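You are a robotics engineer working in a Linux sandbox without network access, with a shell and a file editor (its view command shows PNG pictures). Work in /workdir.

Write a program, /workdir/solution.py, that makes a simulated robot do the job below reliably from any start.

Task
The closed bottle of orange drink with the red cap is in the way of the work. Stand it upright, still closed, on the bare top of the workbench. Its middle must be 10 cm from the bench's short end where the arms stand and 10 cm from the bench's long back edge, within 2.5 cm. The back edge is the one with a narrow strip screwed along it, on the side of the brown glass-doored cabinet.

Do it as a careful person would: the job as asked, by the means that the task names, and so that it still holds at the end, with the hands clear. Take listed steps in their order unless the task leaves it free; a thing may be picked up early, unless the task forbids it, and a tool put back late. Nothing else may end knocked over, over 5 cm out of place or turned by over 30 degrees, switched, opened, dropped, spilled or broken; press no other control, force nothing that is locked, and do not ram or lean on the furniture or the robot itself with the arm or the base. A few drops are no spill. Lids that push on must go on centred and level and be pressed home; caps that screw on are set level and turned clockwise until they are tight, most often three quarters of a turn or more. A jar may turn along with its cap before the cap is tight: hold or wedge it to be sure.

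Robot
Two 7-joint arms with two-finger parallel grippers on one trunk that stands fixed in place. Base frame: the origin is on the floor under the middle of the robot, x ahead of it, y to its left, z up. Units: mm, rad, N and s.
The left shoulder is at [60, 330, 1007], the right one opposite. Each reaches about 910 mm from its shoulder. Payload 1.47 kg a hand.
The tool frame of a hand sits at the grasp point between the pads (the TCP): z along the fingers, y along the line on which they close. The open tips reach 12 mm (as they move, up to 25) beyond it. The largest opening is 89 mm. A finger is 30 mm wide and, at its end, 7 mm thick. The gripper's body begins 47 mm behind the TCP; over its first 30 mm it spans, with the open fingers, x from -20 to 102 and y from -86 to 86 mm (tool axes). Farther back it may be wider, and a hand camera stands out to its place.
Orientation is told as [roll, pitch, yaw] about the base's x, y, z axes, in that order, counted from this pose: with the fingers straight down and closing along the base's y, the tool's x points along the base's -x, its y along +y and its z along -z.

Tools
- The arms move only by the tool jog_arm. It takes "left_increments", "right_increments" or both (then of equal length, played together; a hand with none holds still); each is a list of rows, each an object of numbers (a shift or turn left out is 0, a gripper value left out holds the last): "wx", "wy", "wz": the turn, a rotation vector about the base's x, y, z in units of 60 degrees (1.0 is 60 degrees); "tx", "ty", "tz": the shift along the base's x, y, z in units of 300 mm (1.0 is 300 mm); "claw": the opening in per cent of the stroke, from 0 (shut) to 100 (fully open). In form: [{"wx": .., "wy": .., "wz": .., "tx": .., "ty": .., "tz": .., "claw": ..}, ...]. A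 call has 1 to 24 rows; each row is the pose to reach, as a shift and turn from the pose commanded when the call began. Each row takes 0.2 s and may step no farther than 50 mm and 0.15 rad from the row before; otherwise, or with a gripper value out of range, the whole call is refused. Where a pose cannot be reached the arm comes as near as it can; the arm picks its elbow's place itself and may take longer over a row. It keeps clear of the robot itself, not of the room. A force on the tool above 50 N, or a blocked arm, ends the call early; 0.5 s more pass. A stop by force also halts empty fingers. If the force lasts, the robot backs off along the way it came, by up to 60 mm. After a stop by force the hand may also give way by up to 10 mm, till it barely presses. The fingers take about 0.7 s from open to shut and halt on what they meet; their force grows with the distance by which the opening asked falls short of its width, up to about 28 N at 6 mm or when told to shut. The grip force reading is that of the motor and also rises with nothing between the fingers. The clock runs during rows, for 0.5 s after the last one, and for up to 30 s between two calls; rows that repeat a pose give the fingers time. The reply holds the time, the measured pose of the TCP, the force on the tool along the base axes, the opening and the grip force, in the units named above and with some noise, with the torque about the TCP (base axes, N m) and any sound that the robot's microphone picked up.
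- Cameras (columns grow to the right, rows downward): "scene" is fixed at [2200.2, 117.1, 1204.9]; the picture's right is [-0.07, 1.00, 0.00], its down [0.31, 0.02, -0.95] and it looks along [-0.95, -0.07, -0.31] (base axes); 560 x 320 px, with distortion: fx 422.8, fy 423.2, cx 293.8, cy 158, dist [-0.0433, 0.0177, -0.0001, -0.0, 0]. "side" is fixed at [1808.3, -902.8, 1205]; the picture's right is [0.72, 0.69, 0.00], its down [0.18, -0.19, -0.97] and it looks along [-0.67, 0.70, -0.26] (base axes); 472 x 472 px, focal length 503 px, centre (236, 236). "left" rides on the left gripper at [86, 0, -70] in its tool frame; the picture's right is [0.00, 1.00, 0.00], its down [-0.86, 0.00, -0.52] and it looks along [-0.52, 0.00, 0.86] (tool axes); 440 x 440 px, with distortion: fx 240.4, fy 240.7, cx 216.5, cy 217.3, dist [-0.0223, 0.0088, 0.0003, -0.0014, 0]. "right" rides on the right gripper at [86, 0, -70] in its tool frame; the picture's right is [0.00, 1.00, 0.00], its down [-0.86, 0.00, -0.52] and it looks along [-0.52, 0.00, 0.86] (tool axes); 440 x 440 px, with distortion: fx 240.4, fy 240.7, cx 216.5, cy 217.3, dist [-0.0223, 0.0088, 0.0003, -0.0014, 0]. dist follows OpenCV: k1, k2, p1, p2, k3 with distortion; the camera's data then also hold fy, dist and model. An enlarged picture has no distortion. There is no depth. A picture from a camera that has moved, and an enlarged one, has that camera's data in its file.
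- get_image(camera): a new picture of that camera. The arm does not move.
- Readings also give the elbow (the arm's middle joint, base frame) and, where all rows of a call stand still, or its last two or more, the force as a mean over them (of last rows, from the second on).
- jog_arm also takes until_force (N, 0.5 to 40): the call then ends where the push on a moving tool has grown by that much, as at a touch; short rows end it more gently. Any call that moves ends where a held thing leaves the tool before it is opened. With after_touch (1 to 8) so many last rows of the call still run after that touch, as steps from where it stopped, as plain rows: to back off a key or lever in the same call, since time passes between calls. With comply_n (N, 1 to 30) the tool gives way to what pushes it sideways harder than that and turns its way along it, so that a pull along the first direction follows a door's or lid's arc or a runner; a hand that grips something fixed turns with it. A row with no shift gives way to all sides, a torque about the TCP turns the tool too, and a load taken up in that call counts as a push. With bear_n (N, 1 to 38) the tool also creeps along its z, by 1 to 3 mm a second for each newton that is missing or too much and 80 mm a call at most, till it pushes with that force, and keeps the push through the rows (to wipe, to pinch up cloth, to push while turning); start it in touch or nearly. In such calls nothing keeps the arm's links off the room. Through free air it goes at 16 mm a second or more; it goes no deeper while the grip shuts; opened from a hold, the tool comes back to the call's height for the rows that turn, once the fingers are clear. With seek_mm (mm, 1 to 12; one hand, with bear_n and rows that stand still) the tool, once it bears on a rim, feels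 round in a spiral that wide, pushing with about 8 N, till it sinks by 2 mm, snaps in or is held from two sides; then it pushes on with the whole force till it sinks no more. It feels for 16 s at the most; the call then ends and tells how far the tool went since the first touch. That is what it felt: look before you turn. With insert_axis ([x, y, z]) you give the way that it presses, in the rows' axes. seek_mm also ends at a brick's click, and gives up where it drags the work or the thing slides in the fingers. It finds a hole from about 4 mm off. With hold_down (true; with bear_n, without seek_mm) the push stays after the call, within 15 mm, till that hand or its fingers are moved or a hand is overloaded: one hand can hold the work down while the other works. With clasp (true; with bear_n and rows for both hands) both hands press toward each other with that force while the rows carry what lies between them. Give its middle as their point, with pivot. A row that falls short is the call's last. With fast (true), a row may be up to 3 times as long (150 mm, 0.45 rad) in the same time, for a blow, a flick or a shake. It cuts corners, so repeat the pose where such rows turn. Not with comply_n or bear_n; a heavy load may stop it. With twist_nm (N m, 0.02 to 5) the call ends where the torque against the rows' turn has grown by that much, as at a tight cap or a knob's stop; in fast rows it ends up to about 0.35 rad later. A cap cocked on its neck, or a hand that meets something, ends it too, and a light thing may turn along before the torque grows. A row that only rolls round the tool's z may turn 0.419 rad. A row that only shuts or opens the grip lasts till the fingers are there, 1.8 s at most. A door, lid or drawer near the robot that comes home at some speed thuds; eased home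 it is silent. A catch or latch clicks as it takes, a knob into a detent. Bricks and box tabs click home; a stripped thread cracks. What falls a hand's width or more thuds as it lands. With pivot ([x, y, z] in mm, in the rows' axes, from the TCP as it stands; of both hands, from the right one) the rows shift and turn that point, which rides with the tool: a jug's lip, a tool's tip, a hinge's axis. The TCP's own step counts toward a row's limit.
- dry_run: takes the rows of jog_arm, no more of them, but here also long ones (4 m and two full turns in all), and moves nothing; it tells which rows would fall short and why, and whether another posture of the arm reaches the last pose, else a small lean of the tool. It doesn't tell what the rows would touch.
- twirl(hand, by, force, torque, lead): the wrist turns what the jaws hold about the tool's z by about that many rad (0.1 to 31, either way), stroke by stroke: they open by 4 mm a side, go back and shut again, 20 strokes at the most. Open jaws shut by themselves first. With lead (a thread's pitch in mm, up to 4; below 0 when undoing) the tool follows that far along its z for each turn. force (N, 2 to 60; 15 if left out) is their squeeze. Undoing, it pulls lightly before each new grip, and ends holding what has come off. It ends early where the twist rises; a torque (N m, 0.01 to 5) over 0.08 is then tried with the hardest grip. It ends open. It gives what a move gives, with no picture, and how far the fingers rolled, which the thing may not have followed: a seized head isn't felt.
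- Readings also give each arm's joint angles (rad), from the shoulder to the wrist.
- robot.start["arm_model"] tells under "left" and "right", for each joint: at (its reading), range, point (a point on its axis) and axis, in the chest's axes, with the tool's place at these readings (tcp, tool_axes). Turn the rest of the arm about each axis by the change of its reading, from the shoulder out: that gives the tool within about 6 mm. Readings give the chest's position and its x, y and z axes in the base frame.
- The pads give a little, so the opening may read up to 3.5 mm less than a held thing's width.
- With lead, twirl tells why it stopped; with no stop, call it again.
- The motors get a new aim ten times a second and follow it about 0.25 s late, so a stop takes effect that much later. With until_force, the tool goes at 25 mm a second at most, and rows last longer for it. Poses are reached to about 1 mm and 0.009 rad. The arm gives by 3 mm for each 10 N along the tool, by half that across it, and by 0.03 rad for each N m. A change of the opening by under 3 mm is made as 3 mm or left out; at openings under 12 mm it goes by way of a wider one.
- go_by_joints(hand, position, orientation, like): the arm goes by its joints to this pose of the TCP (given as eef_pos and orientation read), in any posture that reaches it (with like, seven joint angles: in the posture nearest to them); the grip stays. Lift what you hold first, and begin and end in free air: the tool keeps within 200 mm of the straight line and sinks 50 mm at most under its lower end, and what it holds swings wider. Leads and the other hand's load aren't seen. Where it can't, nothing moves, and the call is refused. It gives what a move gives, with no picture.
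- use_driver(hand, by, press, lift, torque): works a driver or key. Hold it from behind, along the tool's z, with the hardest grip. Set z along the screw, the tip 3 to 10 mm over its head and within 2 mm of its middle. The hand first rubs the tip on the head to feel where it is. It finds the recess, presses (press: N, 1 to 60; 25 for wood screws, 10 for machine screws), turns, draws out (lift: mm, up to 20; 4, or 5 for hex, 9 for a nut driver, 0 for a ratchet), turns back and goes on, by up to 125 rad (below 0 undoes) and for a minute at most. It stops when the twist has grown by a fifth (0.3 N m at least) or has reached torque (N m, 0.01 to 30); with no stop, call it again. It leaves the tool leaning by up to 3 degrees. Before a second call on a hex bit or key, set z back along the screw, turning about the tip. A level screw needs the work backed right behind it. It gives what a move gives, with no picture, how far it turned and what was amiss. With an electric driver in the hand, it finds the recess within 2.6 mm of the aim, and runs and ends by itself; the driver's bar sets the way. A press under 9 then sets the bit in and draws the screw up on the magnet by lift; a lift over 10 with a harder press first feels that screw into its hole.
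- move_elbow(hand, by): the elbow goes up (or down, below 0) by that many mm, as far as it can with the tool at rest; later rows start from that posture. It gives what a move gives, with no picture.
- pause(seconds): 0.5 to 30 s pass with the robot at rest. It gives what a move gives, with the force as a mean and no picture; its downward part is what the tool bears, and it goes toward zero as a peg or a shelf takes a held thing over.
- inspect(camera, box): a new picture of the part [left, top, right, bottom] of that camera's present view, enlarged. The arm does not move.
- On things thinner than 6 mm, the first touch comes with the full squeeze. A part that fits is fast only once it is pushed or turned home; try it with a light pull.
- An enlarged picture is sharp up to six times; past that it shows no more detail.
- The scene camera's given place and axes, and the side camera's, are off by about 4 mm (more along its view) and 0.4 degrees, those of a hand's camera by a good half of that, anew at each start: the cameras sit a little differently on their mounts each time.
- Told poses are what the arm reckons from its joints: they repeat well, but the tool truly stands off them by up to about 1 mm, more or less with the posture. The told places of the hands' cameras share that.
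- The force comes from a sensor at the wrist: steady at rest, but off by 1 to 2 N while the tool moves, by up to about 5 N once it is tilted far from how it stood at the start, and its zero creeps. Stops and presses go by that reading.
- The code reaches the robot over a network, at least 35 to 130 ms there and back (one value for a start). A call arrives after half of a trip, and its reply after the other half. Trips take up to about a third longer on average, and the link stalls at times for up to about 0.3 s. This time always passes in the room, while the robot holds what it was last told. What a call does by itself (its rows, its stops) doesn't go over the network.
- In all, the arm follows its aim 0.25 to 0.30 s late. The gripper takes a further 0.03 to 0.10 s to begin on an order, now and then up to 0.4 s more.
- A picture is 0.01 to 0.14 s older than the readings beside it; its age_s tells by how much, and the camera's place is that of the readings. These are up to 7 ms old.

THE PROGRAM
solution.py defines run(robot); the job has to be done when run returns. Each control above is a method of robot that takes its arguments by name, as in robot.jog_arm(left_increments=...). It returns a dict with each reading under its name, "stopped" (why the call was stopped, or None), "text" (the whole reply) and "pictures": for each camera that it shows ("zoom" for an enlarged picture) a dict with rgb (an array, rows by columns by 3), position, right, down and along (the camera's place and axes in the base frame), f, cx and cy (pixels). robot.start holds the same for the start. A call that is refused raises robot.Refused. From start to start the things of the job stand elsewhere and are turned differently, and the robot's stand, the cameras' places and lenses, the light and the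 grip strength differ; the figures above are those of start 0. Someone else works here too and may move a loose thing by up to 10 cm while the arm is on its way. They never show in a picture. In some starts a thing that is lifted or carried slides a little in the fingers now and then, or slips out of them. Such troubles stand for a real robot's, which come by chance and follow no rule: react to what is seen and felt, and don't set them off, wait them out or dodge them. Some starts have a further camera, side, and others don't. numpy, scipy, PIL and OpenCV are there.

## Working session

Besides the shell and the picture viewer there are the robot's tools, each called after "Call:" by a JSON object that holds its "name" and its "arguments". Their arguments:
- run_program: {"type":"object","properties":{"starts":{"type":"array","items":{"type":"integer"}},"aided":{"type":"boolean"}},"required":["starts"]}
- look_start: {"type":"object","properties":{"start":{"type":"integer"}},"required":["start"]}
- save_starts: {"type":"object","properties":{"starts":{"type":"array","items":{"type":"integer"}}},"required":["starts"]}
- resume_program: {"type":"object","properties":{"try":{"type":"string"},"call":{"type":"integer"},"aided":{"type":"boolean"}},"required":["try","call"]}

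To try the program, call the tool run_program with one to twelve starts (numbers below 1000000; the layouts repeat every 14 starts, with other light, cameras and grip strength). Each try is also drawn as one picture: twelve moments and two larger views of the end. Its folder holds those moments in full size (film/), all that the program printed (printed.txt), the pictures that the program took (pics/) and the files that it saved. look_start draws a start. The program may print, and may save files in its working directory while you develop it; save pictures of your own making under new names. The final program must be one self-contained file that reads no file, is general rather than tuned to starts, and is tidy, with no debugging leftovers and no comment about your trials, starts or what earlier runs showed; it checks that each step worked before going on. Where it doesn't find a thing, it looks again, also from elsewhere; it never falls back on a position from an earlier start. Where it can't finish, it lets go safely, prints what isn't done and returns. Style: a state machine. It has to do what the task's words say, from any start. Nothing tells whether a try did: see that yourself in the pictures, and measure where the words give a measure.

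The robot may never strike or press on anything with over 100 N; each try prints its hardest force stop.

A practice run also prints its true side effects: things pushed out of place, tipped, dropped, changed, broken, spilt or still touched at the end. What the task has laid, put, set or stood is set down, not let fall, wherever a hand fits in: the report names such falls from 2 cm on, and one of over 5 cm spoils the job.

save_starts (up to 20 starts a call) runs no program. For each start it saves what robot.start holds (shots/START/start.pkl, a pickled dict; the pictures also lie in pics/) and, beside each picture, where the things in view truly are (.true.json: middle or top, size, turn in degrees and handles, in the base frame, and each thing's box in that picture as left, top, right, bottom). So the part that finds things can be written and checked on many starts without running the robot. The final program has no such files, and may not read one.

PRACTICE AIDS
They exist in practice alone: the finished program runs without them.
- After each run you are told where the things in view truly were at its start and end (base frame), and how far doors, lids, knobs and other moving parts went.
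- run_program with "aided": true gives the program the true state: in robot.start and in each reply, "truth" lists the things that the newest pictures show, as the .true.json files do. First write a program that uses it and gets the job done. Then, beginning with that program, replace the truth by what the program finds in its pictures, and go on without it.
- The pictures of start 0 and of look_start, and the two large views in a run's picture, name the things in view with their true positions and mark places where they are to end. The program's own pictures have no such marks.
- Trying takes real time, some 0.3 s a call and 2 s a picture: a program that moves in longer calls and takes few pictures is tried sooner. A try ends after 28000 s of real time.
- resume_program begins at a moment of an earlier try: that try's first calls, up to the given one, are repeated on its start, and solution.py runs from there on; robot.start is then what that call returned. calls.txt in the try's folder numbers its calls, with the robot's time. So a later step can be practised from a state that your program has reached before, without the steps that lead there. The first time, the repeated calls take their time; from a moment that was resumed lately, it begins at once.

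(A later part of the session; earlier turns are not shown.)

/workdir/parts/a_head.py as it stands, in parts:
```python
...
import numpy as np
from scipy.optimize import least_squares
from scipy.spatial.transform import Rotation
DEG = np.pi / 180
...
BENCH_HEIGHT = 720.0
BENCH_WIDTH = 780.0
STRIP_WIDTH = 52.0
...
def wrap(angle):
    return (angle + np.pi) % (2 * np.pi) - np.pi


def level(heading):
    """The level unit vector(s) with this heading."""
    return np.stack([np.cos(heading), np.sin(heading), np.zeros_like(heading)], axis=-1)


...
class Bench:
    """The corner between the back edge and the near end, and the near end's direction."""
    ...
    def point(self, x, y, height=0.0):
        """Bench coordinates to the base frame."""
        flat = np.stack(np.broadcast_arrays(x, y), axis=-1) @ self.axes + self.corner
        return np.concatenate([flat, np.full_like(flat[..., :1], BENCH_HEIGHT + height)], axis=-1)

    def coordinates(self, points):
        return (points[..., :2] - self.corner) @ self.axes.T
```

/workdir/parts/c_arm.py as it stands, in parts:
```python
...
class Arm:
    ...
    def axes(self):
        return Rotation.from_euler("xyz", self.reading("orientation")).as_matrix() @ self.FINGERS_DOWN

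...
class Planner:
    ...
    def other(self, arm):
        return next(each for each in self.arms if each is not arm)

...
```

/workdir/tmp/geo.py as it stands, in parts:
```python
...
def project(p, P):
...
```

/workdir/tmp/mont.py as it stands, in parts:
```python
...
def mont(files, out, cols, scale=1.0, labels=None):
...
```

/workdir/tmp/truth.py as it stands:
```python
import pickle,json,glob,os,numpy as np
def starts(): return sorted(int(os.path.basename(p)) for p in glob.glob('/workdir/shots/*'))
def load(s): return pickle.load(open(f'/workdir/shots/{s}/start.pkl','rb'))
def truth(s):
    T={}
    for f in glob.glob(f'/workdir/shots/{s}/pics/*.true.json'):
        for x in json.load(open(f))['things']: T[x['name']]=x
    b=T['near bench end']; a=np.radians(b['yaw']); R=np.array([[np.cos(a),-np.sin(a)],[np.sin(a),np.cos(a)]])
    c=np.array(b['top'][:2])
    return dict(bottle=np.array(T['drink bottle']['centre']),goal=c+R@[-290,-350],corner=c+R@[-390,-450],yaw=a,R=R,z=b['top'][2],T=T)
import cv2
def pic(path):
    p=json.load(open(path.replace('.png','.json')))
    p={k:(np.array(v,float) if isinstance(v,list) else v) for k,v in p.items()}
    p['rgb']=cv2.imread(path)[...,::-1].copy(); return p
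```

View /workdir/tmp/m.png

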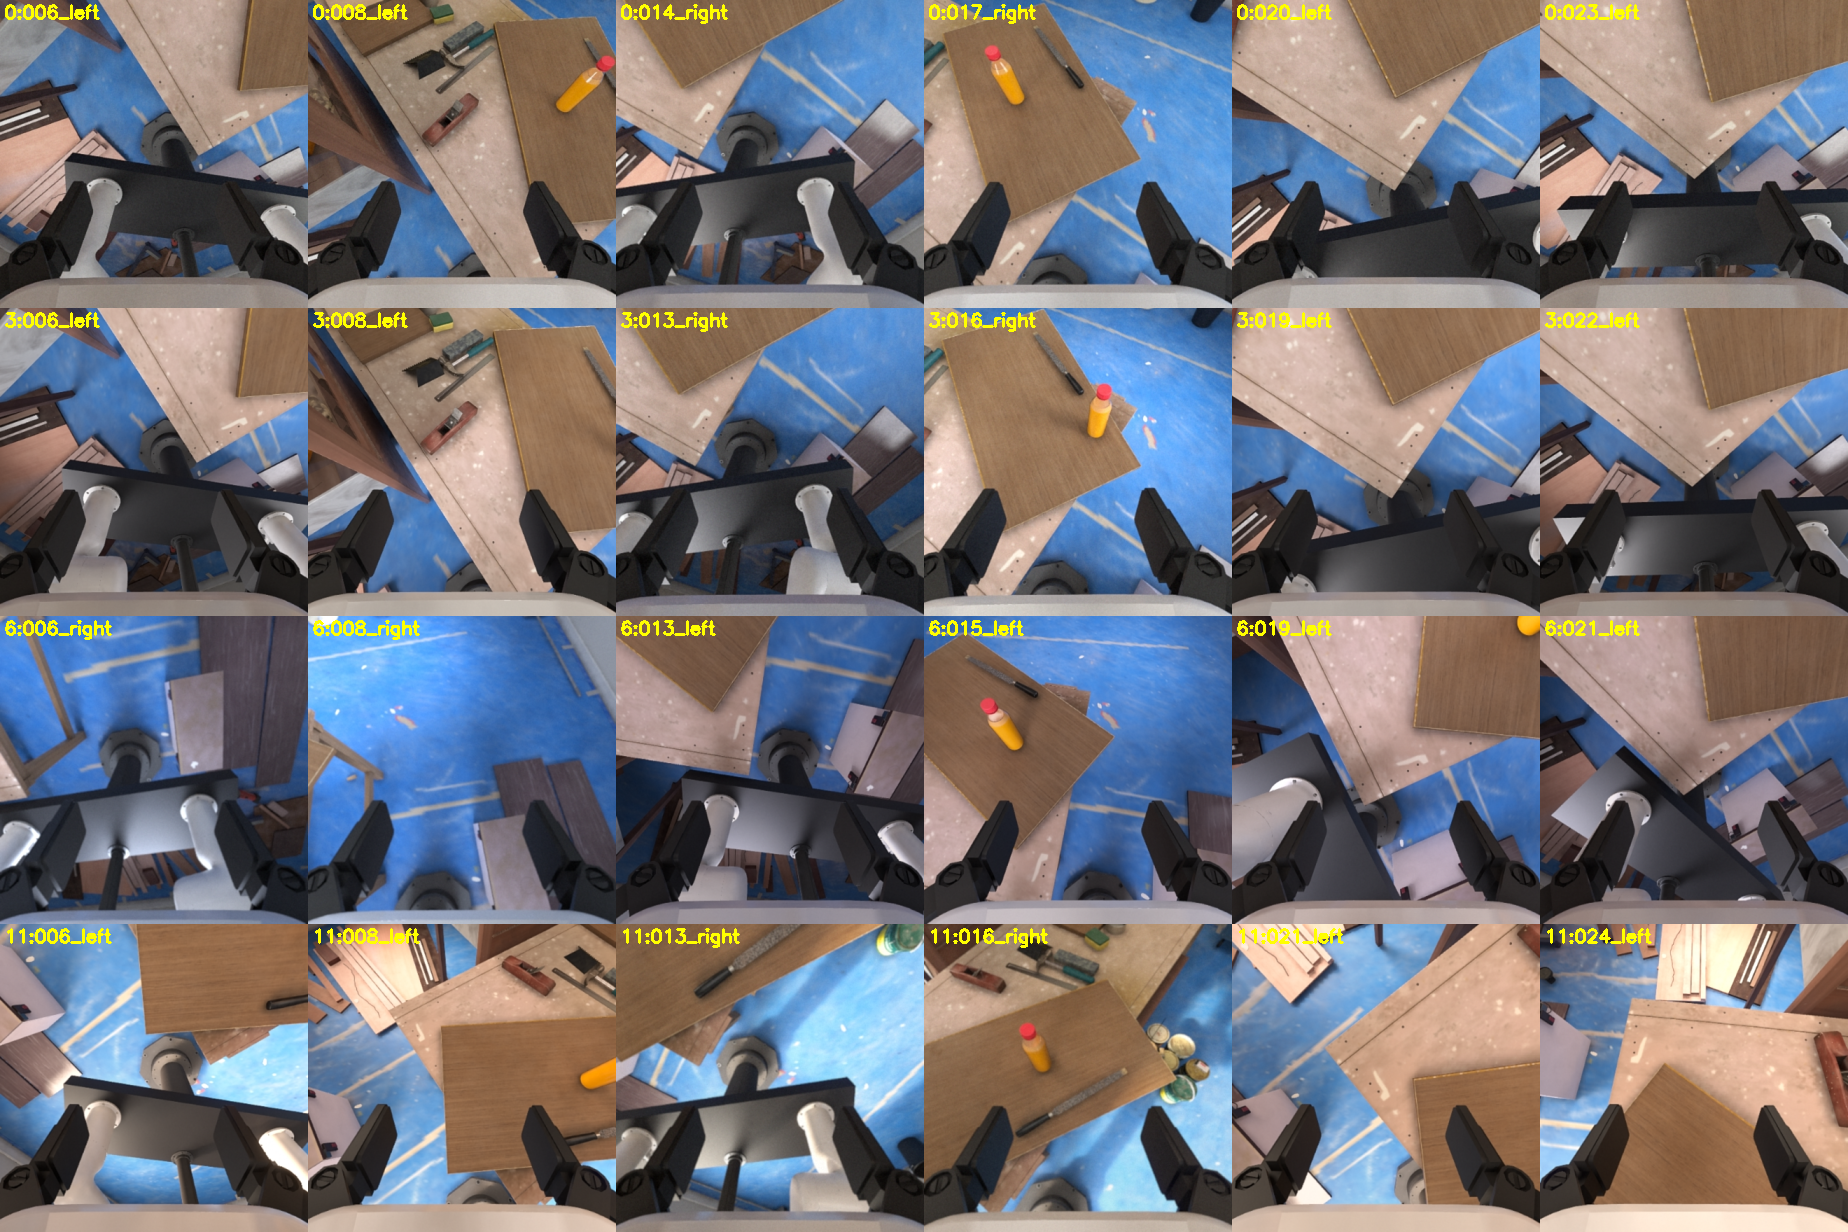

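Call:
{"name": "run_program", "arguments": {"starts": [12,13,15,20,25,34,39,48,53,62,67,26], "aided": true}}

```text
start 12: the program ran to its end; ended at 27 s after 19 calls; force stops 0; side effects: none; picture: runs/010_start12/film.png
truly, at the start (base frame, mm): drink bottle middle [753.0, -90.0, 832.0], turned 22.0 degrees; near bench end top [947.0, 114.0, 720.0], turned -45.0 degrees; bottle cap middle [753.0, -90.0, 922.0], turned 22.0 degrees
truly, at the end (base frame, mm): drink bottle middle [753.0, -90.0, 832.0], turned 22.0 degrees; near bench end top [947.0, 114.0, 720.0], turned -45.0 degrees; bottle cap middle [753.0, -90.0, 922.0], turned 22.0 degrees
right [ 1.03 -0.56 -0.47  2.04 -0.31  1.56  0.8 ] 7.3
right [ 0.81 -0.72 -0.28  2.47 -0.99  0.87  1.19] 9.7
left [ 0.56 -0.49 -0.15  2.04 -0.12  1.51  0.61] 17.4
left [ 0.35 -0.69  0.05  2.51 -0.69  0.67  0.99] 19.8
left [ 446.4    73.4  1020.7    -0.01    1.13] [ 99.46 101.02] [ 0.66 -0.29  0.03  2.31 -0.36  0.81  0.89] 23.9 2.2
left [ 562.7   103.9  1043.3    -0.42    1.49] [199.96 199.4 ] [ 0.41  0.18  0.01  1.63  0.    1.25 -0.  ] 26.7 2.186120402024968

start 13: the program ran to its end; ended at 24 s after 19 calls; force stops 0; side effects: none; picture: runs/010_start13/film.png
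truly, at the start (base frame, mm): drink bottle middle [702.0, 48.0, 832.0], turned -141.0 degrees; near bench end top [877.0, 113.0, 720.0], turned -45.0 degrees; bottle cap middle [702.0, 48.0, 922.0], turned -141.0 degrees; wooden hand plane middle [788.0, 334.0, 755.0], turned -33.0 degrees
truly, at the end (base frame, mm): drink bottle middle [702.0, 48.0, 832.0], turned -141.0 degrees; near bench end top [877.0, 113.0, 720.0], turned -45.0 degrees; bottle cap middle [702.0, 48.0, 922.0], turned -141.0 degrees
right [ 0.5  -0.48 -0.11  2.05 -0.1   1.5   0.58] 6.6
right [ 0.29 -0.7   0.09  2.52 -0.64  0.64  0.96] 9.1
left [ 1.04 -0.56 -0.47  2.03 -0.3   1.56  0.79] 16.6
left [ 0.81 -0.72 -0.28  2.48 -1.    0.87  1.2 ] 18.9
left [ 376.1    75.1  1020.2    -0.1     1.13] [100.06  99.03] [ 0.83 -0.49 -0.02  2.47 -0.39  0.86  0.92] 22.4 2.2
left [ 486.4    66.9  1042.5     0.05    1.48] [200.03 200.12] [ 0.68  0.02 -0.1   1.82 -0.05  1.24  0.64] 24.1 2.186120402024968

start 15: the program ran to its end; ended at 24 s after 19 calls; force stops 0; side effects: none; picture: runs/010_start15/film.png
truly, at the start (base frame, mm): drink bottle middle [678.0, -307.0, 832.0], turned 161.0 degrees; near bench end top [877.0, 113.0, 720.0], turned -45.0 degrees; bottle cap middle [678.0, -307.0, 922.0], turned 161.0 degrees
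truly, at the end (base frame, mm): drink bottle middle [678.0, -307.0, 832.0], turned 161.0 degrees; near bench end top [877.0, 113.0, 720.0], turned -45.0 degrees; bottle cap middle [678.0, -307.0, 922.0], turned 161.0 degrees
left [ 0.24 -0.48  0.08  2.05 -0.01  1.5   0.49] 6.8
left [ 0.06 -0.73  0.28  2.54 -0.39  0.57  0.77] 9.0
right [ 1.04 -0.56 -0.47  2.04 -0.3   1.56  0.79] 16.2
right [ 0.81 -0.71 -0.27  2.47 -1.    0.87  1.2 ] 18.6
left [ 376.1    75.1  1019.8    -0.09    1.13] [99.98 99.76] [ 0.53 -0.51  0.24  2.48 -0.21  0.82  0.79] 22.0 2.2
left [ 487.     66.6  1043.1     0.05    1.48] [200.52 200.37] [ 0.36  0.02  0.22  1.82 -0.06  1.23  0.64] 23.7 2.186120402024968

start 20: the program ran to its end; ended at 23 s after 18 calls; force stops 0; side effects: none; picture: runs/010_start20/film.png
truly, at the start (base frame, mm): drink bottle middle [696.0, 469.0, 832.0], turned 33.0 degrees; near bench end top [590.0, 700.0, 720.0], turned 0.0 degrees; bottle cap middle [696.0, 469.0, 922.0], turned 33.0 degrees; wooden hand plane middle [371.0, 793.0, 755.0], turned 12.0 degrees
truly, at the end (base frame, mm): drink bottle middle [696.0, 469.0, 832.0], turned 33.0 degrees; near bench end top [590.0, 700.0, 720.0], turned 0.0 degrees; bottle cap middle [696.0, 469.0, 922.0], turned 33.0 degrees
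right [ 0.22 -0.48  0.1   2.05  0.    1.5   0.48] 6.9
right [ 0.06 -0.73  0.28  2.54 -0.39  0.57  0.77] 9.4
left [-0.41 -0.59  0.52  2.04  0.26  1.54  0.22] 14.8
left [-0.39 -0.9   0.65  2.54  0.31  0.56  0.26] 17.2
left [ 279.3   306.9  1019.7     1.13    1.14] [ 99.7 101. ] [-0.44 -1.31  0.62  2.69  0.25  1.43  0.96] 21.2 2.2
left [ 348.8   390.   1043.3     0.87    1.48] [200.28 200.7 ] [-0.88 -0.83  0.5   2.42  0.34  1.41  0.3 ] 23.2 2.186120402024968

start 25: the program ran to its end; ended at 27 s after 20 calls; force stops 0; side effects: none; picture: runs/010_start25/film.png
truly, at the start (base frame, mm): drink bottle middle [699.0, -154.0, 832.0], turned 128.0 degrees; near bench end top [891.0, -28.0, 720.0], turned -135.0 degrees
truly, at the end (base frame, mm): drink bottle middle [699.0, -154.0, 832.0], turned 128.0 degrees; near bench end top [891.0, -28.0, 720.0], turned -135.0 degrees; bottle cap middle [699.0, -154.0, 922.0], turned 128.0 degrees; large laminated panel middle [692.0, -107.0, 729.0], turned -75.0 degrees
left [ 1.03 -0.56 -0.47  2.03 -0.3   1.56  0.79] 7.0
left [ 0.81 -0.72 -0.27  2.48 -0.99  0.87  1.19] 9.3
right [-0.25 -0.55  0.42  2.04  0.19  1.52  0.29] 14.1
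right [-0.3  -0.85  0.58  2.55  0.15  0.54  0.37] 16.4
left [ 800.5   418.2  1021.3     0.12    1.13] [100.59 100.27] [-0.11  0.66 -0.01  1.12  0.01  0.93 -0.01] 22.3 2.2
left [ 770.8   204.1  1009.8     0.88    0.79] [299.52 199.21] [ 0.58  0.72 -0.35  1.15 -0.58  1.08  1.46] 26.5 2.151471862576143

start 34: the program ran to its end; ended at 23 s after 18 calls; force stops 0; side effects: none; picture: runs/010_start34/film.png
truly, at the start (base frame, mm): drink bottle middle [696.0, 469.0, 832.0], turned 33.0 degrees; near bench end top [590.0, 700.0, 720.0], turned 0.0 degrees; bottle cap middle [696.0, 469.0, 922.0], turned 33.0 degrees; wooden hand plane middle [371.0, 793.0, 755.0], turned 12.0 degrees
truly, at the end (base frame, mm): drink bottle middle [696.0, 469.0, 832.0], turned 33.0 degrees; near bench end top [590.0, 700.0, 720.0], turned 0.0 degrees; bottle cap middle [696.0, 469.0, 922.0], turned 33.0 degrees
right [ 0.24 -0.48  0.08  2.05 -0.    1.5   0.49] 6.7
right [ 0.05 -0.73  0.29  2.54 -0.39  0.56  0.77] 9.1
left [-0.16 -0.53  0.36  2.05  0.15  1.51  0.33] 14.3
left [-0.23 -0.82  0.52  2.55  0.03  0.53  0.46] 16.7
left [ 279.5   306.2  1020.1     1.13    1.13] [ 99.8  100.02] [-0.44 -1.31  0.62  2.69  0.25  1.43  0.96] 20.7 2.2
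left [ 348.1   390.   1042.7     0.86    1.48] [199.92 200.51] [-0.88 -0.83  0.5   2.43  0.34  1.41  0.3 ] 22.8 2.186120402024968

start 39: the program ran to its end; ended at 26 s after 20 calls; force stops 0; side effects: none; picture: runs/010_start39/film.png
truly, at the start (base frame, mm): drink bottle middle [699.0, -154.0, 832.0], turned 128.0 degrees; near bench end top [891.0, -28.0, 720.0], turned -135.0 degrees
truly, at the end (base frame, mm): drink bottle middle [699.0, -154.0, 832.0], turned 128.0 degrees; near bench end top [891.0, -28.0, 720.0], turned -135.0 degrees; bottle cap middle [699.0, -154.0, 922.0], turned 128.0 degrees; large laminated panel middle [692.0, -107.0, 729.0], turned -75.0 degrees
left [ 1.04 -0.56 -0.47  2.03 -0.3   1.56  0.8 ] 7.2
left [ 0.81 -0.72 -0.28  2.48 -1.    0.87  1.2 ] 9.6
right [ 0.25 -0.48  0.08  2.05 -0.01  1.5   0.49] 14.7
right [ 0.06 -0.73  0.28  2.54 -0.39  0.57  0.77] 17.1
left [ 800.3   418.1  1020.3     0.12    1.14] [100.43 100.54] [-0.11  0.67 -0.02  1.11  0.01  0.94 -0.01] 22.4 2.2
left [ 770.6   204.8  1009.8     0.88    0.78] [299.31 199.31] [ 0.58  0.72 -0.35  1.15 -0.58  1.08  1.45] 25.9 2.151471862576143

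start 48: the program ran to its end; ended at 23 s after 18 calls; force stops 0; side effects: none; picture: runs/010_start48/film.png
truly, at the start (base frame, mm): drink bottle middle [696.0, 469.0, 832.0], turned 33.0 degrees; near bench end top [590.0, 700.0, 720.0], turned 0.0 degrees; bottle cap middle [696.0, 469.0, 922.0], turned 33.0 degrees
truly, at the end (base frame, mm): drink bottle middle [696.0, 469.0, 832.0], turned 33.0 degrees; near bench end top [590.0, 700.0, 720.0], turned 0.0 degrees; bottle cap middle [696.0, 469.0, 922.0], turned 33.0 degrees
right [ 0.39 -0.48 -0.02  2.05 -0.06  1.5   0.54] 7.0
right [ 0.18 -0.71  0.19  2.53 -0.52  0.6   0.87] 9.5
left [-0.41 -0.58  0.52  2.04  0.26  1.54  0.22] 14.7
left [-0.41 -0.91  0.66  2.54  0.33  0.55  0.25] 17.1
left [ 279.2   306.2  1020.1     1.13    1.13] [99.23 99.6 ] [-0.44 -1.32  0.63  2.69  0.25  1.43  0.96] 21.1 2.2
left [ 348.9   389.9  1042.8     0.87    1.49] [200.47 200.73] [-0.89 -0.83  0.5   2.42  0.34  1.41  0.3 ] 23.1 2.186120402024968

start 53: the program ran to its end; ended at 26 s after 20 calls; force stops 0; side effects: none; picture: runs/010_start53/film.png
truly, at the start (base frame, mm): drink bottle middle [699.0, -154.0, 832.0], turned 128.0 degrees; near bench end top [891.0, -28.0, 720.0], turned -135.0 degrees
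truly, at the end (base frame, mm): drink bottle middle [699.0, -154.0, 832.0], turned 128.0 degrees; near bench end top [891.0, -28.0, 720.0], turned -135.0 degrees; bottle cap middle [699.0, -154.0, 922.0], turned 128.0 degrees; large laminated panel middle [692.0, -107.0, 729.0], turned -75.0 degrees
left [ 1.04 -0.57 -0.47  2.04 -0.31  1.55  0.8 ] 7.1
left [ 0.81 -0.71 -0.27  2.47 -1.    0.88  1.2 ] 9.3
right [ 0.25 -0.48  0.07  2.05 -0.01  1.5   0.49] 14.5
right [ 0.07 -0.72  0.28  2.53 -0.4   0.57  0.78] 16.7
left [ 800.5   419.1  1019.8     0.12    1.14] [99.68 99.77] [-0.11  0.66 -0.02  1.11  0.01  0.93 -0.01] 22.1 2.2
left [ 771.3   204.   1010.3     0.89    0.79] [299.2  199.97] [ 0.59  0.73 -0.36  1.13 -0.56  1.09  1.45] 25.6 2.151471862576143

start 62: the program ran to its end; ended at 23 s after 18 calls; force stops 0; side effects: none; picture: runs/010_start62/film.png
truly, at the start (base frame, mm): drink bottle middle [696.0, 469.0, 832.0], turned 33.0 degrees; near bench end top [590.0, 700.0, 720.0], turned 0.0 degrees; bottle cap middle [696.0, 469.0, 922.0], turned 33.0 degrees; wooden hand plane middle [371.0, 793.0, 755.0], turned 12.0 degrees
truly, at the end (base frame, mm): drink bottle middle [696.0, 469.0, 832.0], turned 33.0 degrees; near bench end top [590.0, 700.0, 720.0], turned 0.0 degrees; bottle cap middle [696.0, 469.0, 922.0], turned 33.0 degrees
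right [ 0.24 -0.48  0.08  2.05 -0.    1.5   0.49] 6.6
right [ 0.06 -0.73  0.28  2.54 -0.39  0.57  0.77] 9.1
left [-0.41 -0.59  0.52  2.04  0.26  1.54  0.22] 14.4
left [-0.41 -0.91  0.66  2.54  0.33  0.56  0.24] 16.8
left [ 279.3   305.8  1020.1     1.13    1.13] [99.54 99.32] [-0.44 -1.32  0.63  2.69  0.25  1.43  0.96] 20.8 2.2
left [ 348.5   389.8  1043.2     0.86    1.48] [200.11 200.4 ] [-0.88 -0.83  0.5   2.42  0.34  1.41  0.3 ] 22.6 2.186120402024968

start 67: the program ran to its end; ended at 28 s after 20 calls; force stops 0; side effects: none; picture: runs/010_start67/film.png
truly, at the start (base frame, mm): drink bottle middle [699.0, -154.0, 832.0], turned 128.0 degrees; near bench end top [891.0, -28.0, 720.0], turned -135.0 degrees
truly, at the end (base frame, mm): drink bottle middle [699.0, -154.0, 832.0], turned 128.0 degrees; near bench end top [891.0, -28.0, 720.0], turned -135.0 degrees; bottle cap middle [699.0, -154.0, 922.0], turned 128.0 degrees; large laminated panel middle [692.0, -107.0, 729.0], turned -75.0 degrees
left [ 1.04 -0.56 -0.47  2.03 -0.31  1.56  0.8 ] 7.0
left [ 0.81 -0.71 -0.28  2.47 -1.    0.87  1.19] 9.3
right [-0.26 -0.54  0.42  2.04  0.19  1.52  0.29] 14.3
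right [-0.29 -0.85  0.58  2.55  0.13  0.53  0.39] 16.6
left [ 800.4   417.7  1021.9     0.12    1.13] [100.79 100.6 ] [-0.12  0.66 -0.01  1.11  0.01  0.93 -0.  ] 23.4 2.2
left [ 770.4   204.3  1010.      0.89    0.79] [299.74 199.06] [ 0.59  0.73 -0.36  1.15 -0.57  1.08  1.45] 27.8 2.151471862576143

start 26: the program ran to its end; ended at 24 s after 19 calls; force stops 0; side effects: none; picture: runs/010_start26/film.png
truly, at the start (base frame, mm): drink bottle middle [753.0, -90.0, 832.0], turned 22.0 degrees; near bench end top [947.0, 114.0, 720.0], turned -45.0 degrees; bottle cap middle [753.0, -90.0, 922.0], turned 22.0 degrees
truly, at the end (base frame, mm): drink bottle middle [753.0, -90.0, 832.0], turned 22.0 degrees; near bench end top [947.0, 114.0, 720.0], turned -45.0 degrees; bottle cap middle [753.0, -90.0, 922.0], turned 22.0 degrees
right [ 1.04 -0.56 -0.47  2.03 -0.31  1.56  0.8 ] 7.4
right [ 0.81 -0.72 -0.28  2.47 -0.99  0.87  1.2 ] 9.7
left [ 1.04 -0.56 -0.47  2.03 -0.3   1.56  0.8 ] 16.6
left [ 0.81 -0.72 -0.27  2.47 -1.    0.87  1.19] 18.9
left [ 446.     71.5  1019.6    -0.01    1.13] [100.46  99.17] [ 0.68 -0.28  0.01  2.31 -0.38  0.81  0.9 ] 22.4 2.2
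left [ 563.1   104.4  1042.6    -0.42    1.48] [199.66 199.99] [ 0.41  0.18  0.01  1.63 -0.    1.25  0.01] 24.4 2.186120402024968
```

```bash
cd /workdir && cat > tmp/rect.py <<'EOF'
import sys,glob; sys.path.insert(0,'/workdir/tmp')
from truth import *; from geo import *; from mont import mont
def runpics(s):
    r=sorted(glob.glob(f'/workdir/runs/009_start{s}')+glob.glob(f'/workdir/runs/010_start{s}'))[0]
    out=[]
    for f in sorted(glob.glob(r+'/pics/*.png')):
        p=pic(f); p['name']=f.split('_')[-1][:-4]; p['file']=f; out.append(p)
    return out
if __name__=='__main__':
    ims=[];lb=[]
    for s in map(int,sys.argv[1:]):
        xs,ys=np.meshgrid(np.arange(1400,0,-5.),np.arange(900,-900,-5.),indexing='ij')
        G=np.stack([xs,ys,0*xs+720],-1)
        for p in runpics(s)[:8]:
            uv=project(p,G).astype(np.float32)
            ims.append(cv2.remap(p['rgb'][...,::-1].copy(),uv[...,0],uv[...,1],cv2.INTER_LINEAR)); lb.append(f"{s} {p['name']}")
    mont(ims,'/workdir/tmp/m.png',4,1.0,lb)
EOF
python tmp/rect.py 0 11
```

```text
(no output)
```

View /workdir/tmp/m.png

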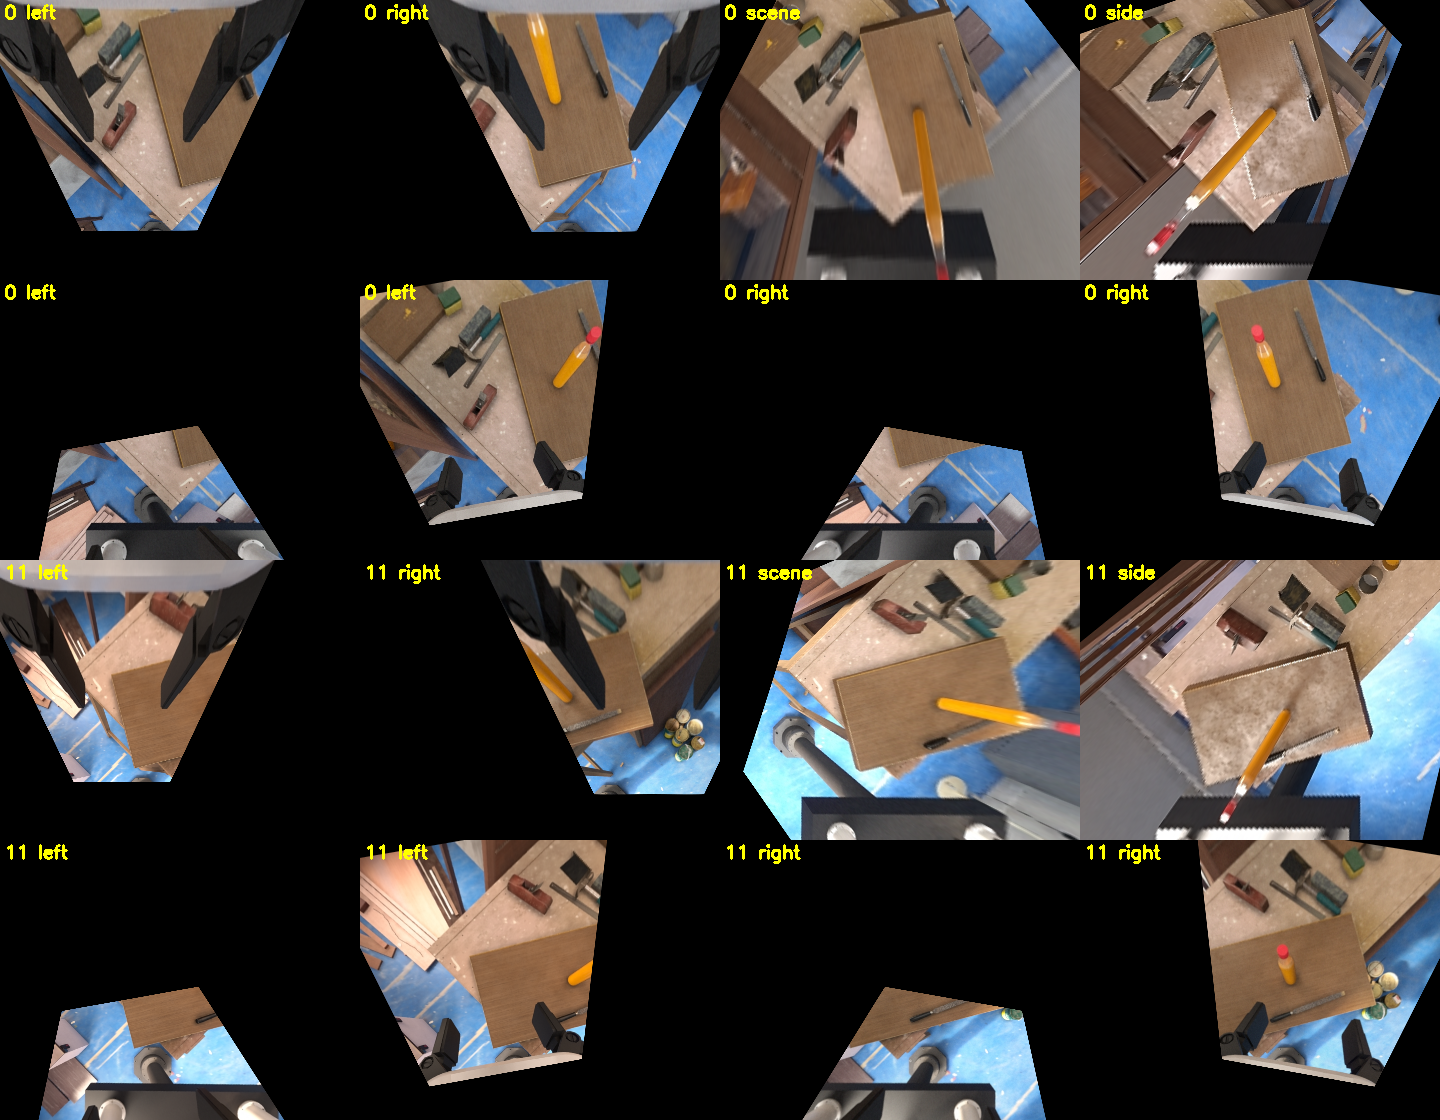

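```bash
cd /workdir && cat > parts/b_vision.py <<'EOF'


# ------------------------------------------------------------------------------------ the pictures

class View:
    """A picture, its camera, and how much each pixel looks like wood, floor, cap and drink."""

    def __init__(self, picture, on_hand):
        self.on_hand = on_hand
        self.position = np.array(picture["position"], float)
        self.axes = np.array([picture["right"], picture["down"], picture["along"]], float)
        self.focal = np.array([picture["f"], picture.get("fy", picture["f"])], float)
        self.centre = np.array([picture["cx"], picture["cy"]], float)
        self.lens = np.array(picture.get("dist", np.zeros(5)), float)
        self.rgb = cv2.GaussianBlur(np.asarray(picture["rgb"], np.float32), (0, 0), 0.8)
        red, green, blue = np.moveaxis(self.rgb, -1, 0)
        self.warmth = (red - blue) / np.maximum(red + blue, 100)
        self.redness = (red - green - 2.5 * np.maximum(green - blue, 0)) / np.maximum(red, 60)
        self.juice = (green - blue - 0.5 * np.abs(red - green)) / np.maximum(red, 60)

    def project(self, points):
        """The pixels of these points, and whether they are in view."""
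        local = (points - self.position) @ self.axes.T
        x, y = np.moveaxis(np.clip(local[..., :2] / np.maximum(local[..., 2:], 1), -2, 2), -1, 0)
        k1, k2, p1, p2, k3 = self.lens
        r2 = x * x + y * y
        scale = 1 + r2 * (k1 + r2 * (k2 + r2 * k3)) + 2 * (p1 * y + p2 * x)
        pixels = self.centre + self.focal * np.stack([x * scale + p2 * r2, y * scale + p1 * r2], axis=-1)
        size = np.array(self.rgb.shape[1::-1])
        seen = (local[..., 2] > 1) & (pixels >= 0).all(axis=-1) & (pixels <= size - 1).all(axis=-1)
        return pixels, seen & (clear_of_fingers(x, y) if self.on_hand else True)

    def sample(self, image, points):
        """The values of one of the view's images at a 2-D array of points; NaN where out of view."""
        pixels, seen = self.project(points)
        values = cv2.remap(image, pixels.astype(np.float32), None, cv2.INTER_LINEAR)
        values[~seen] = np.nan
        return values

    def rays(self, pixels):
        matrix = np.array([[self.focal[0], 0, self.centre[0]], [0, self.focal[1], self.centre[1]], [0, 0, 1]])
        flat = cv2.undistortPoints(np.array(pixels, float).reshape(-1, 1, 2), matrix, self.lens).reshape(-1, 2)
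        return unit(np.c_[flat, np.ones(len(flat))] @ self.axes)


def clear_of_fingers(x, y):
    """Whether a hand camera sees past its own open gripper in this direction (right/along, down/along)."""
    return (y < 0.66) & ((y < 0.1) | (np.abs(x) < 0.3))


def mean_seen(values, axis, least=1):
    """The mean of the values that are not NaN; it shrinks toward 0 where they are fewer than `least`."""
    return np.nansum(values, axis=axis) / np.maximum(np.isfinite(values).sum(axis=axis), least)


def find_benches(views):
    """Rough places of the bench, the likeliest first.

    The pictures are laid onto the plane of the bench's top. There the bench is a rectangle that is
    wooden in all of them, and no picture may show the blue floor in it."""
    cell = 10
    xs, ys = np.arange(-400, 1900, cell), np.arange(-1500, 1500, cell)
    plane = np.stack(np.broadcast_arrays(xs[None, :], ys[:, None], BENCH_HEIGHT), axis=-1)
    warmth = np.array([view.sample(view.warmth, plane) for view in views])
    floor = np.nan_to_num(np.clip(-warmth / 0.1 - 1, 0, 1)).max(axis=0)
    wood = mean_seen(np.clip(warmth / 0.05, 0, 1), axis=0) * (1 - floor)
    top = np.where(np.isfinite(warmth).any(axis=0), 1.5 * wood - 0.5 * floor - 0.5, 0).astype(np.float32)

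    offsets = np.stack(np.meshgrid(*[np.arange(-1200, 1201, cell)] * 2), axis=-1)
    found = []
    for yaw in np.arange(-180, 180, 2.0) * DEG:
        x, y = np.moveaxis(Bench((0, 0), yaw).coordinates(offsets), -1, 0)
        depth = np.where(y < 900, np.minimum.reduce([x, y, BENCH_WIDTH - x]), -np.inf)
        rim = np.clip(depth / cell, -1, 1) * (np.abs(depth) < 50) * np.where(np.hypot(x, y) < 350, 2, 1)
        score = cv2.filter2D(top, -1, rim.astype(np.float32), borderType=cv2.BORDER_CONSTANT)
        score -= 2 * cv2.filter2D(floor, -1, np.float32(depth > 20), borderType=cv2.BORDER_CONSTANT)
        row, column = np.unravel_index(score.argmax(), score.shape)
        found.append((score.max(), Bench((xs[column], ys[row]), yaw)))
    benches = []
    for score, bench in sorted(found, key=lambda each: -each[0]):
        if all(np.linalg.norm(bench.corner - b.corner) > 100 or abs(wrap(bench.yaw - b.yaw)) > 15 * DEG
               for b in benches):
            bench.score = score
            benches.append(bench)
    find_benches.top = top
    return benches[:3]
EOF
python - <<'EOF'
import re
s=open('/workdir/parts/a_head.py').read()
s=s.replace('''def level(heading):''','''def unit(vector):
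    return vector / np.linalg.norm(vector, axis=-1, keepdims=True)


def level(heading):''')
open('/workdir/parts/a_head.py','w').write(s)
EOF
cat > tmp/dev.py <<'EOF'
import sys,glob,time,types; sys.path.insert(0,'/workdir/tmp')
from truth import *; from mont import mont; from rect import runpics
S=types.ModuleType('S'); exec(''.join(open(f'/workdir/parts/{n}.py').read() for n in('a_head','b_vision')),S.__dict__)
np.set_printoptions(precision=1,suppress=True,linewidth=200)
RUNS=[0,1,2,3,4,5,6,7,8,9,10,11,12,13,15,20,25,34,39,48,53,62,67,26]
def views(s): 
    out=[]
    for p in runpics(s):
        v=S.View(p,p['name'] in('left','right')); v.name=p['name']; v.raw=p['rgb']; out.append(v)
    return out
EOF
cat > tmp/t_coarse.py <<'EOF'
from dev import *
ims=[]
for s in RUNS:
    V=views(s); t=truth(s); t0=time.time()
    out=f'{s:3d}'
    for sel in ([v for v in V[:-2]],[v for v in V[:-2] if v.name!='side'],[v for v in V[:-2] if v.on_hand]):
        B=S.find_benches(sel); b=B[0]
        out+=f' | {b.corner-t["corner"]} {np.degrees(S.wrap(b.yaw-t["yaw"])):5.1f} {b.score:5.0f} {B[1].score:5.0f}'
        if len(sel)==len([v for v in V[:-2] if v.name!='side']) and len(ims)<RUNS.index(s)+1: ims.append(cv2.cvtColor(((S.find_benches.top.T[::-1,::-1]+1)*127).astype(np.uint8),cv2.COLOR_GRAY2BGR))
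    print(out,round(time.time()-t0,1),flush=True)
mont(ims,'/workdir/tmp/m.png',6,1.0,RUNS)
EOF
cd tmp && python t_coarse.py
```

```text
  0 | [13.  -5.6]   1.0  1751   936 | [13.  -5.6]   1.0  1804   949 | [ 3.  14.4]  -1.0  1954  1180 4.8
  1 | [7.  9.4]  -1.0  1804   968 | [-3.   9.4]  -1.0  1821   968 | [7.  9.4]  -1.0  1894  1155 4.7
  2 | [ 3.  -5.6]   1.0  1727   941 | [ 3.  -5.6]   1.0  1762  1015 | [ 3.  -5.6]   1.0  1869  1121 4.7
  3 | [ 3.  14.4]  -1.0  1732   954 | [ 3.  14.4]  -1.0  1717   948 | [ 3.  14.4]  -1.0  1831  1100 4.8
  4 | [2.  4.4]  -1.0  1804   994 | [2.  4.4]  -1.0  1897  1186 | [ 2.  14.4]  -1.0  1966  1062 4.8
  5 | [ 2.  14.4]  -1.0  1776  1031 | [ 2.  14.4]  -1.0  1916  1147 | [ 2.  -5.6]   1.0  1992  1148 4.8
  6 | [-10.  10.]  -2.0  1209   976 | [-10.  10.]  -2.0  1412   830 | [-10.  10.]  -2.0  1658   910 4.8
  7 | [ 2.  -5.6]   1.0  1874  1124 | [ 2.  -5.6]   1.0  1973  1428 | [ 2.  -5.6]   1.0  2070  1182 4.8
  8 | [ 3.  -5.6]   1.0  1634   817 | [ 3.  -5.6]   1.0  1665  1014 | [3.  4.4]  -1.0  1797  1103 4.8
  9 | [  7.  -10.6]   1.0  1666   880 | [  7.  -10.6]   1.0  1736   956 | [  7.  -10.6]   1.0  1925  1153 4.8
 10 | [  7.  -10.6]   1.0  1788  1184 | [  7.  -10.6]   1.0  1828  1239 | [7.  9.4]  -1.0  1936  1194 4.9
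 11 | [ 601.4 -616. ]  -1.0  1536  1353 | [ 1.4 -6. ]  -1.0  1376  1074 | [ 1.4 -6. ]  -1.0  1198   955 4.8
 12 | [-3.   8.4]  -1.0  1870   965 | [-3.   8.4]  -1.0  1957  1095 | [-3.   8.4]  -1.0  2045  1077 4.7
 13 | [ -3.  -10.6]   1.0  1794   791 | [ -3.  -10.6]   1.0  1850   823 | [-3.   9.4]  -1.0  1970  1204 4.8
 15 | [-3.   9.4]  -1.0  1774  1136 | [-3.   9.4]  -1.0  1778  1076 | [-3.   9.4]  -1.0  1870  1197 4.6
 20 | [ 0. 10.]  -2.0  1373  1018 | [ 0. 10.]  -2.0  1358  1015 | [ 0. 10.]  -2.0  1576  1051 4.9
 25 | [-8.6  4. ]   1.0  1682  1051 | [11.4  4. ]  -1.0  1472  1043 | [11.4 -6. ]  -1.0  1243   932 4.9
 34 | [ 0. 10.]  -2.0  1474   790 | [ 0. 10.]  -2.0  1657   884 | [ 0. 10.]  -2.0  1643  1015 4.8
 39 | [1.4 4. ]  -1.0  1666  1070 | [1.4 4. ]  -1.0  1474   895 | [ 1.4 -6. ]  -1.0  1209   927 4.9
 48 | [ 0. 10.]  -2.0  1301   929 | [ 0. 10.]  -2.0  1428   876 | [ 0. 10.]  -2.0  1638   922 5.0
 53 | [ 1.4 -6. ]  -1.0  1219  1012 | [21.4 -6. ]  -3.0  1161   947 | [ 1.4 -6. ]  -1.0  1149   940 4.9
 62 | [ 0. 10.]  -2.0  1680   850 | [ 0. 10.]  -2.0  1717   901 | [ 0. 10.]  -2.0  1664   968 4.9
 67 | [11.4 -6. ]  -1.0  1469  1005 | [11.4 -6. ]  -1.0  1277   793 | [ 1.4 -6. ]  -1.0  1186   929 5.0
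 26 | [-3.   8.4]  -1.0  1968  1483 | [-3.   8.4]  -1.0  2036  1557 | [-3.   8.4]  -1.0  2019  1083 4.9
```

View /workdir/tmp/m.png

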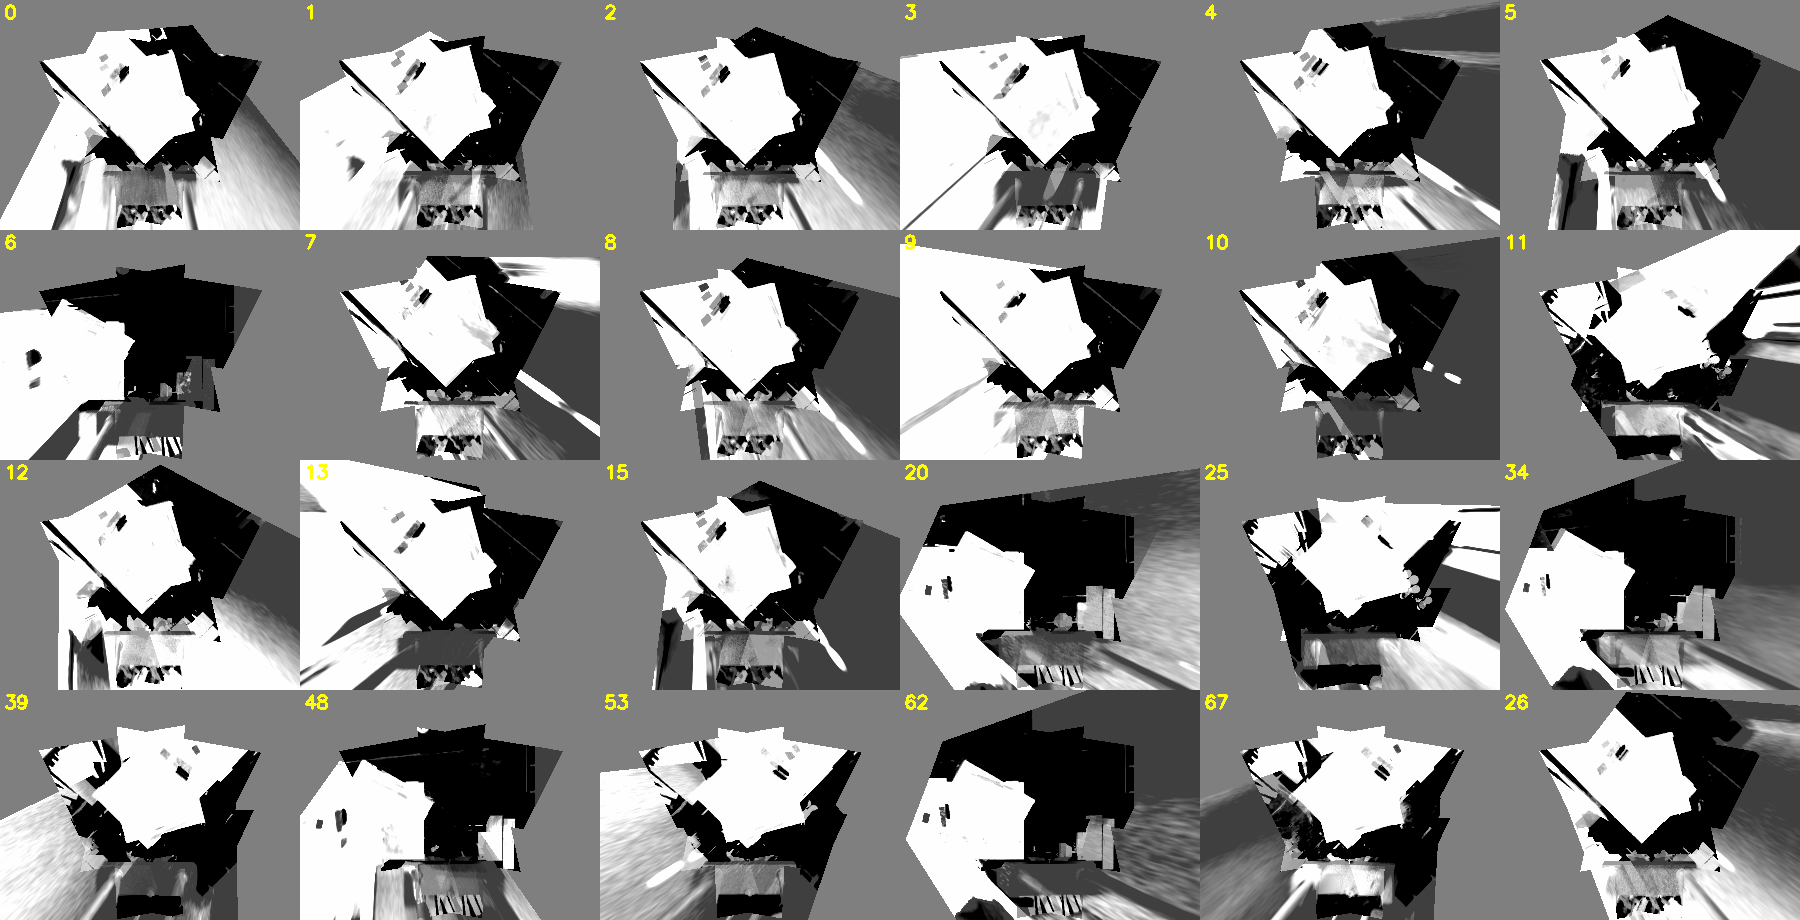

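```bash
cd /workdir && python - <<'EOF'
s=open('parts/b_vision.py').read()
i=s.index('def find_benches')
s=s[:i]+'''def find_benches(views):
    """Rough places of the bench, the likeliest first.

    The pictures are laid onto the plane of the bench's top. There the bench is a rectangle that is
    wooden in all of them, and no picture may show the blue floor in it."""
    cell = 10
    xs, ys = np.arange(-200, 1700, cell), np.arange(-1400, 1400, cell)
    plane = np.stack(np.broadcast_arrays(xs[None, :], ys[:, None], BENCH_HEIGHT), axis=-1)
    warmth = np.array([view.sample(view.warmth, plane) for view in views])
    surveyed = np.isfinite(warmth[[view.on_hand for view in views]]).any(axis=0)
    floor = np.nan_to_num(np.clip(-warmth / 0.1 - 1, 0, 1)).max(axis=0)
    wood = mean_seen(np.clip(warmth / 0.05, 0, 1), axis=0) * (1 - floor)
    top = np.float32(np.where(surveyed, 1.5 * wood - 0.5, -0.5 * floor) - 0.5 * floor)
    too_far = np.hypot(plane[..., 0], np.maximum(np.abs(plane[..., 1]) - 330, 0)) > 1100

    offsets = np.stack(np.meshgrid(*[np.arange(-1200, 1201, cell)] * 2), axis=-1)
    found = []
    for yaw in np.arange(-180, 180, 2.5) * DEG:
        x, y = np.moveaxis(Bench((0, 0), yaw).coordinates(offsets), -1, 0)
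        depth = np.where(y < 900, np.minimum.reduce([x, y, BENCH_WIDTH - x]), -np.inf)
        rim = np.clip(depth / cell, -1, 1) * (np.abs(depth) < 50) * np.where(np.hypot(x, y) < 350, 2, 1)
        score = cv2.filter2D(top, -1, np.float32(rim), borderType=cv2.BORDER_CONSTANT)
        score -= 2 * cv2.filter2D(floor, -1, np.float32(depth > 20), borderType=cv2.BORDER_CONSTANT)
        score[too_far] = -np.inf
        row, column = np.unravel_index(score.argmax(), score.shape)
        found.append((score.max(), Bench((xs[column], ys[row]), yaw)))
    benches = []
    for score, bench in sorted(found, key=lambda each: -each[0]):
        if not any(bench.is_near(other, 100, 15 * DEG) for other in benches):
            bench.score = score
            benches.append(bench)
    return benches[:3]


def measure_corner(view, rough):
    """The bench as a close picture shows it, or None where the picture does not show, near the rough
    place, the near end, the back edge and the seam of the strip along it."""
    across = np.arange(-60.0, 61 + STRIP_WIDTH)[:, None]
    count = 120

    def steps(strip):
        """How sharply wood gives way to something else, for each line along an edge."""
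        change = np.linalg.norm(strip[4:] - strip[:-4], axis=-1) / (np.linalg.norm(strip[4:], axis=-1) + 30)
        wooden = strip[4:, :, 0] > strip[4:, :, 2]
        return mean_seen(np.minimum(change / 0.25, 1) * wooden, axis=1, least=40)

    def seams(strip):
        """How much each line along an edge is darker than the wood on both its sides."""
        grey = strip.sum(axis=-1) + 30
        return mean_seen(np.clip((np.minimum(grey[6:], grey[:-6]) / grey[3:-3] - 1) / 0.08, 0, 1), axis=1, least=40)

    fits = []
    for turn in np.arange(-6, 6.1, 0.25) * DEG:
        bench = Bench(rough.corner, rough.yaw + turn)
        back = view.sample(view.rgb, bench.point(across, np.arange(20.0, 440, 3)))
        end = view.sample(view.rgb, bench.point(np.arange(20.0, 290, 3), across))
        back_step, end_step = steps(back)[1:count], steps(end)[1:count]
        seam = maximum_filter1d(seams(back), 7)[int(STRIP_WIDTH):][:count - 1]
        x, y = (back_step + seam).argmax(), end_step.argmax()
        fits.append(((back_step[x], seam[x], end_step[y]), bench.point(across[x + 3, 0], across[y + 3, 0]), bench.yaw))
    evidence, corner, yaw = max(fits, key=lambda fit: sum(fit[0]))
    b = Bench(corner[:2], yaw); b.evidence = evidence
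    return b
'''
open('parts/b_vision.py','w').write(s)
s=open('parts/a_head.py').read()
s=s.replace('''from scipy.optimize''','''from scipy.ndimage import maximum_filter1d
from scipy.optimize''')
s=s.rstrip('\n')+'''

    def is_near(self, other, distance, angle):
        return np.linalg.norm(self.corner - other.corner) < distance and abs(wrap(self.yaw - other.yaw)) < angle
'''
open('parts/a_head.py','w').write(s)
EOF
cat > tmp/t_coarse.py <<'EOF'
from dev import *
np.set_printoptions(precision=2)
for s in RUNS:
    V=views(s); t=truth(s); t0=time.time()
    out=f'{s:3d}'
    for sel in ([v for v in V[:-2]],[v for v in V[:-2] if v.name!='side']):
        B=S.find_benches(sel); b=B[0]
        out+=f' | {(b.corner-t["corner"]).round()} {np.degrees(S.wrap(b.yaw-t["yaw"])):5.1f} {b.score:5.0f} {B[1].score:5.0f}'
    for v in V[-2:]:
        m=S.measure_corner(v,b); out+=f' || {((m.point(100,100)[:2]-t["goal"])@t["R"]).round(1)} {np.degrees(S.wrap(m.yaw-t["yaw"])):5.1f} {np.array(m.evidence)}'
    print(out,round(time.time()-t0,1),flush=True)
EOF
cd tmp && python t_coarse.py
```

```text
Traceback (most recent call last):
  File "/workdir/tmp/t_coarse.py", line 10, in <module>
    m=S.measure_corner(v,b); out+=f' || {((m.point(100,100)[:2]-t["goal"])@t["R"]).round(1)} {np.degrees(S.wrap(m.yaw-t["yaw"])):5.1f} {np.array(m.evidence)}'
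  File "<string>", line 203, in measure_corner
ValueError: operands could not be broadcast together with shapes (119,) (115,) 
```

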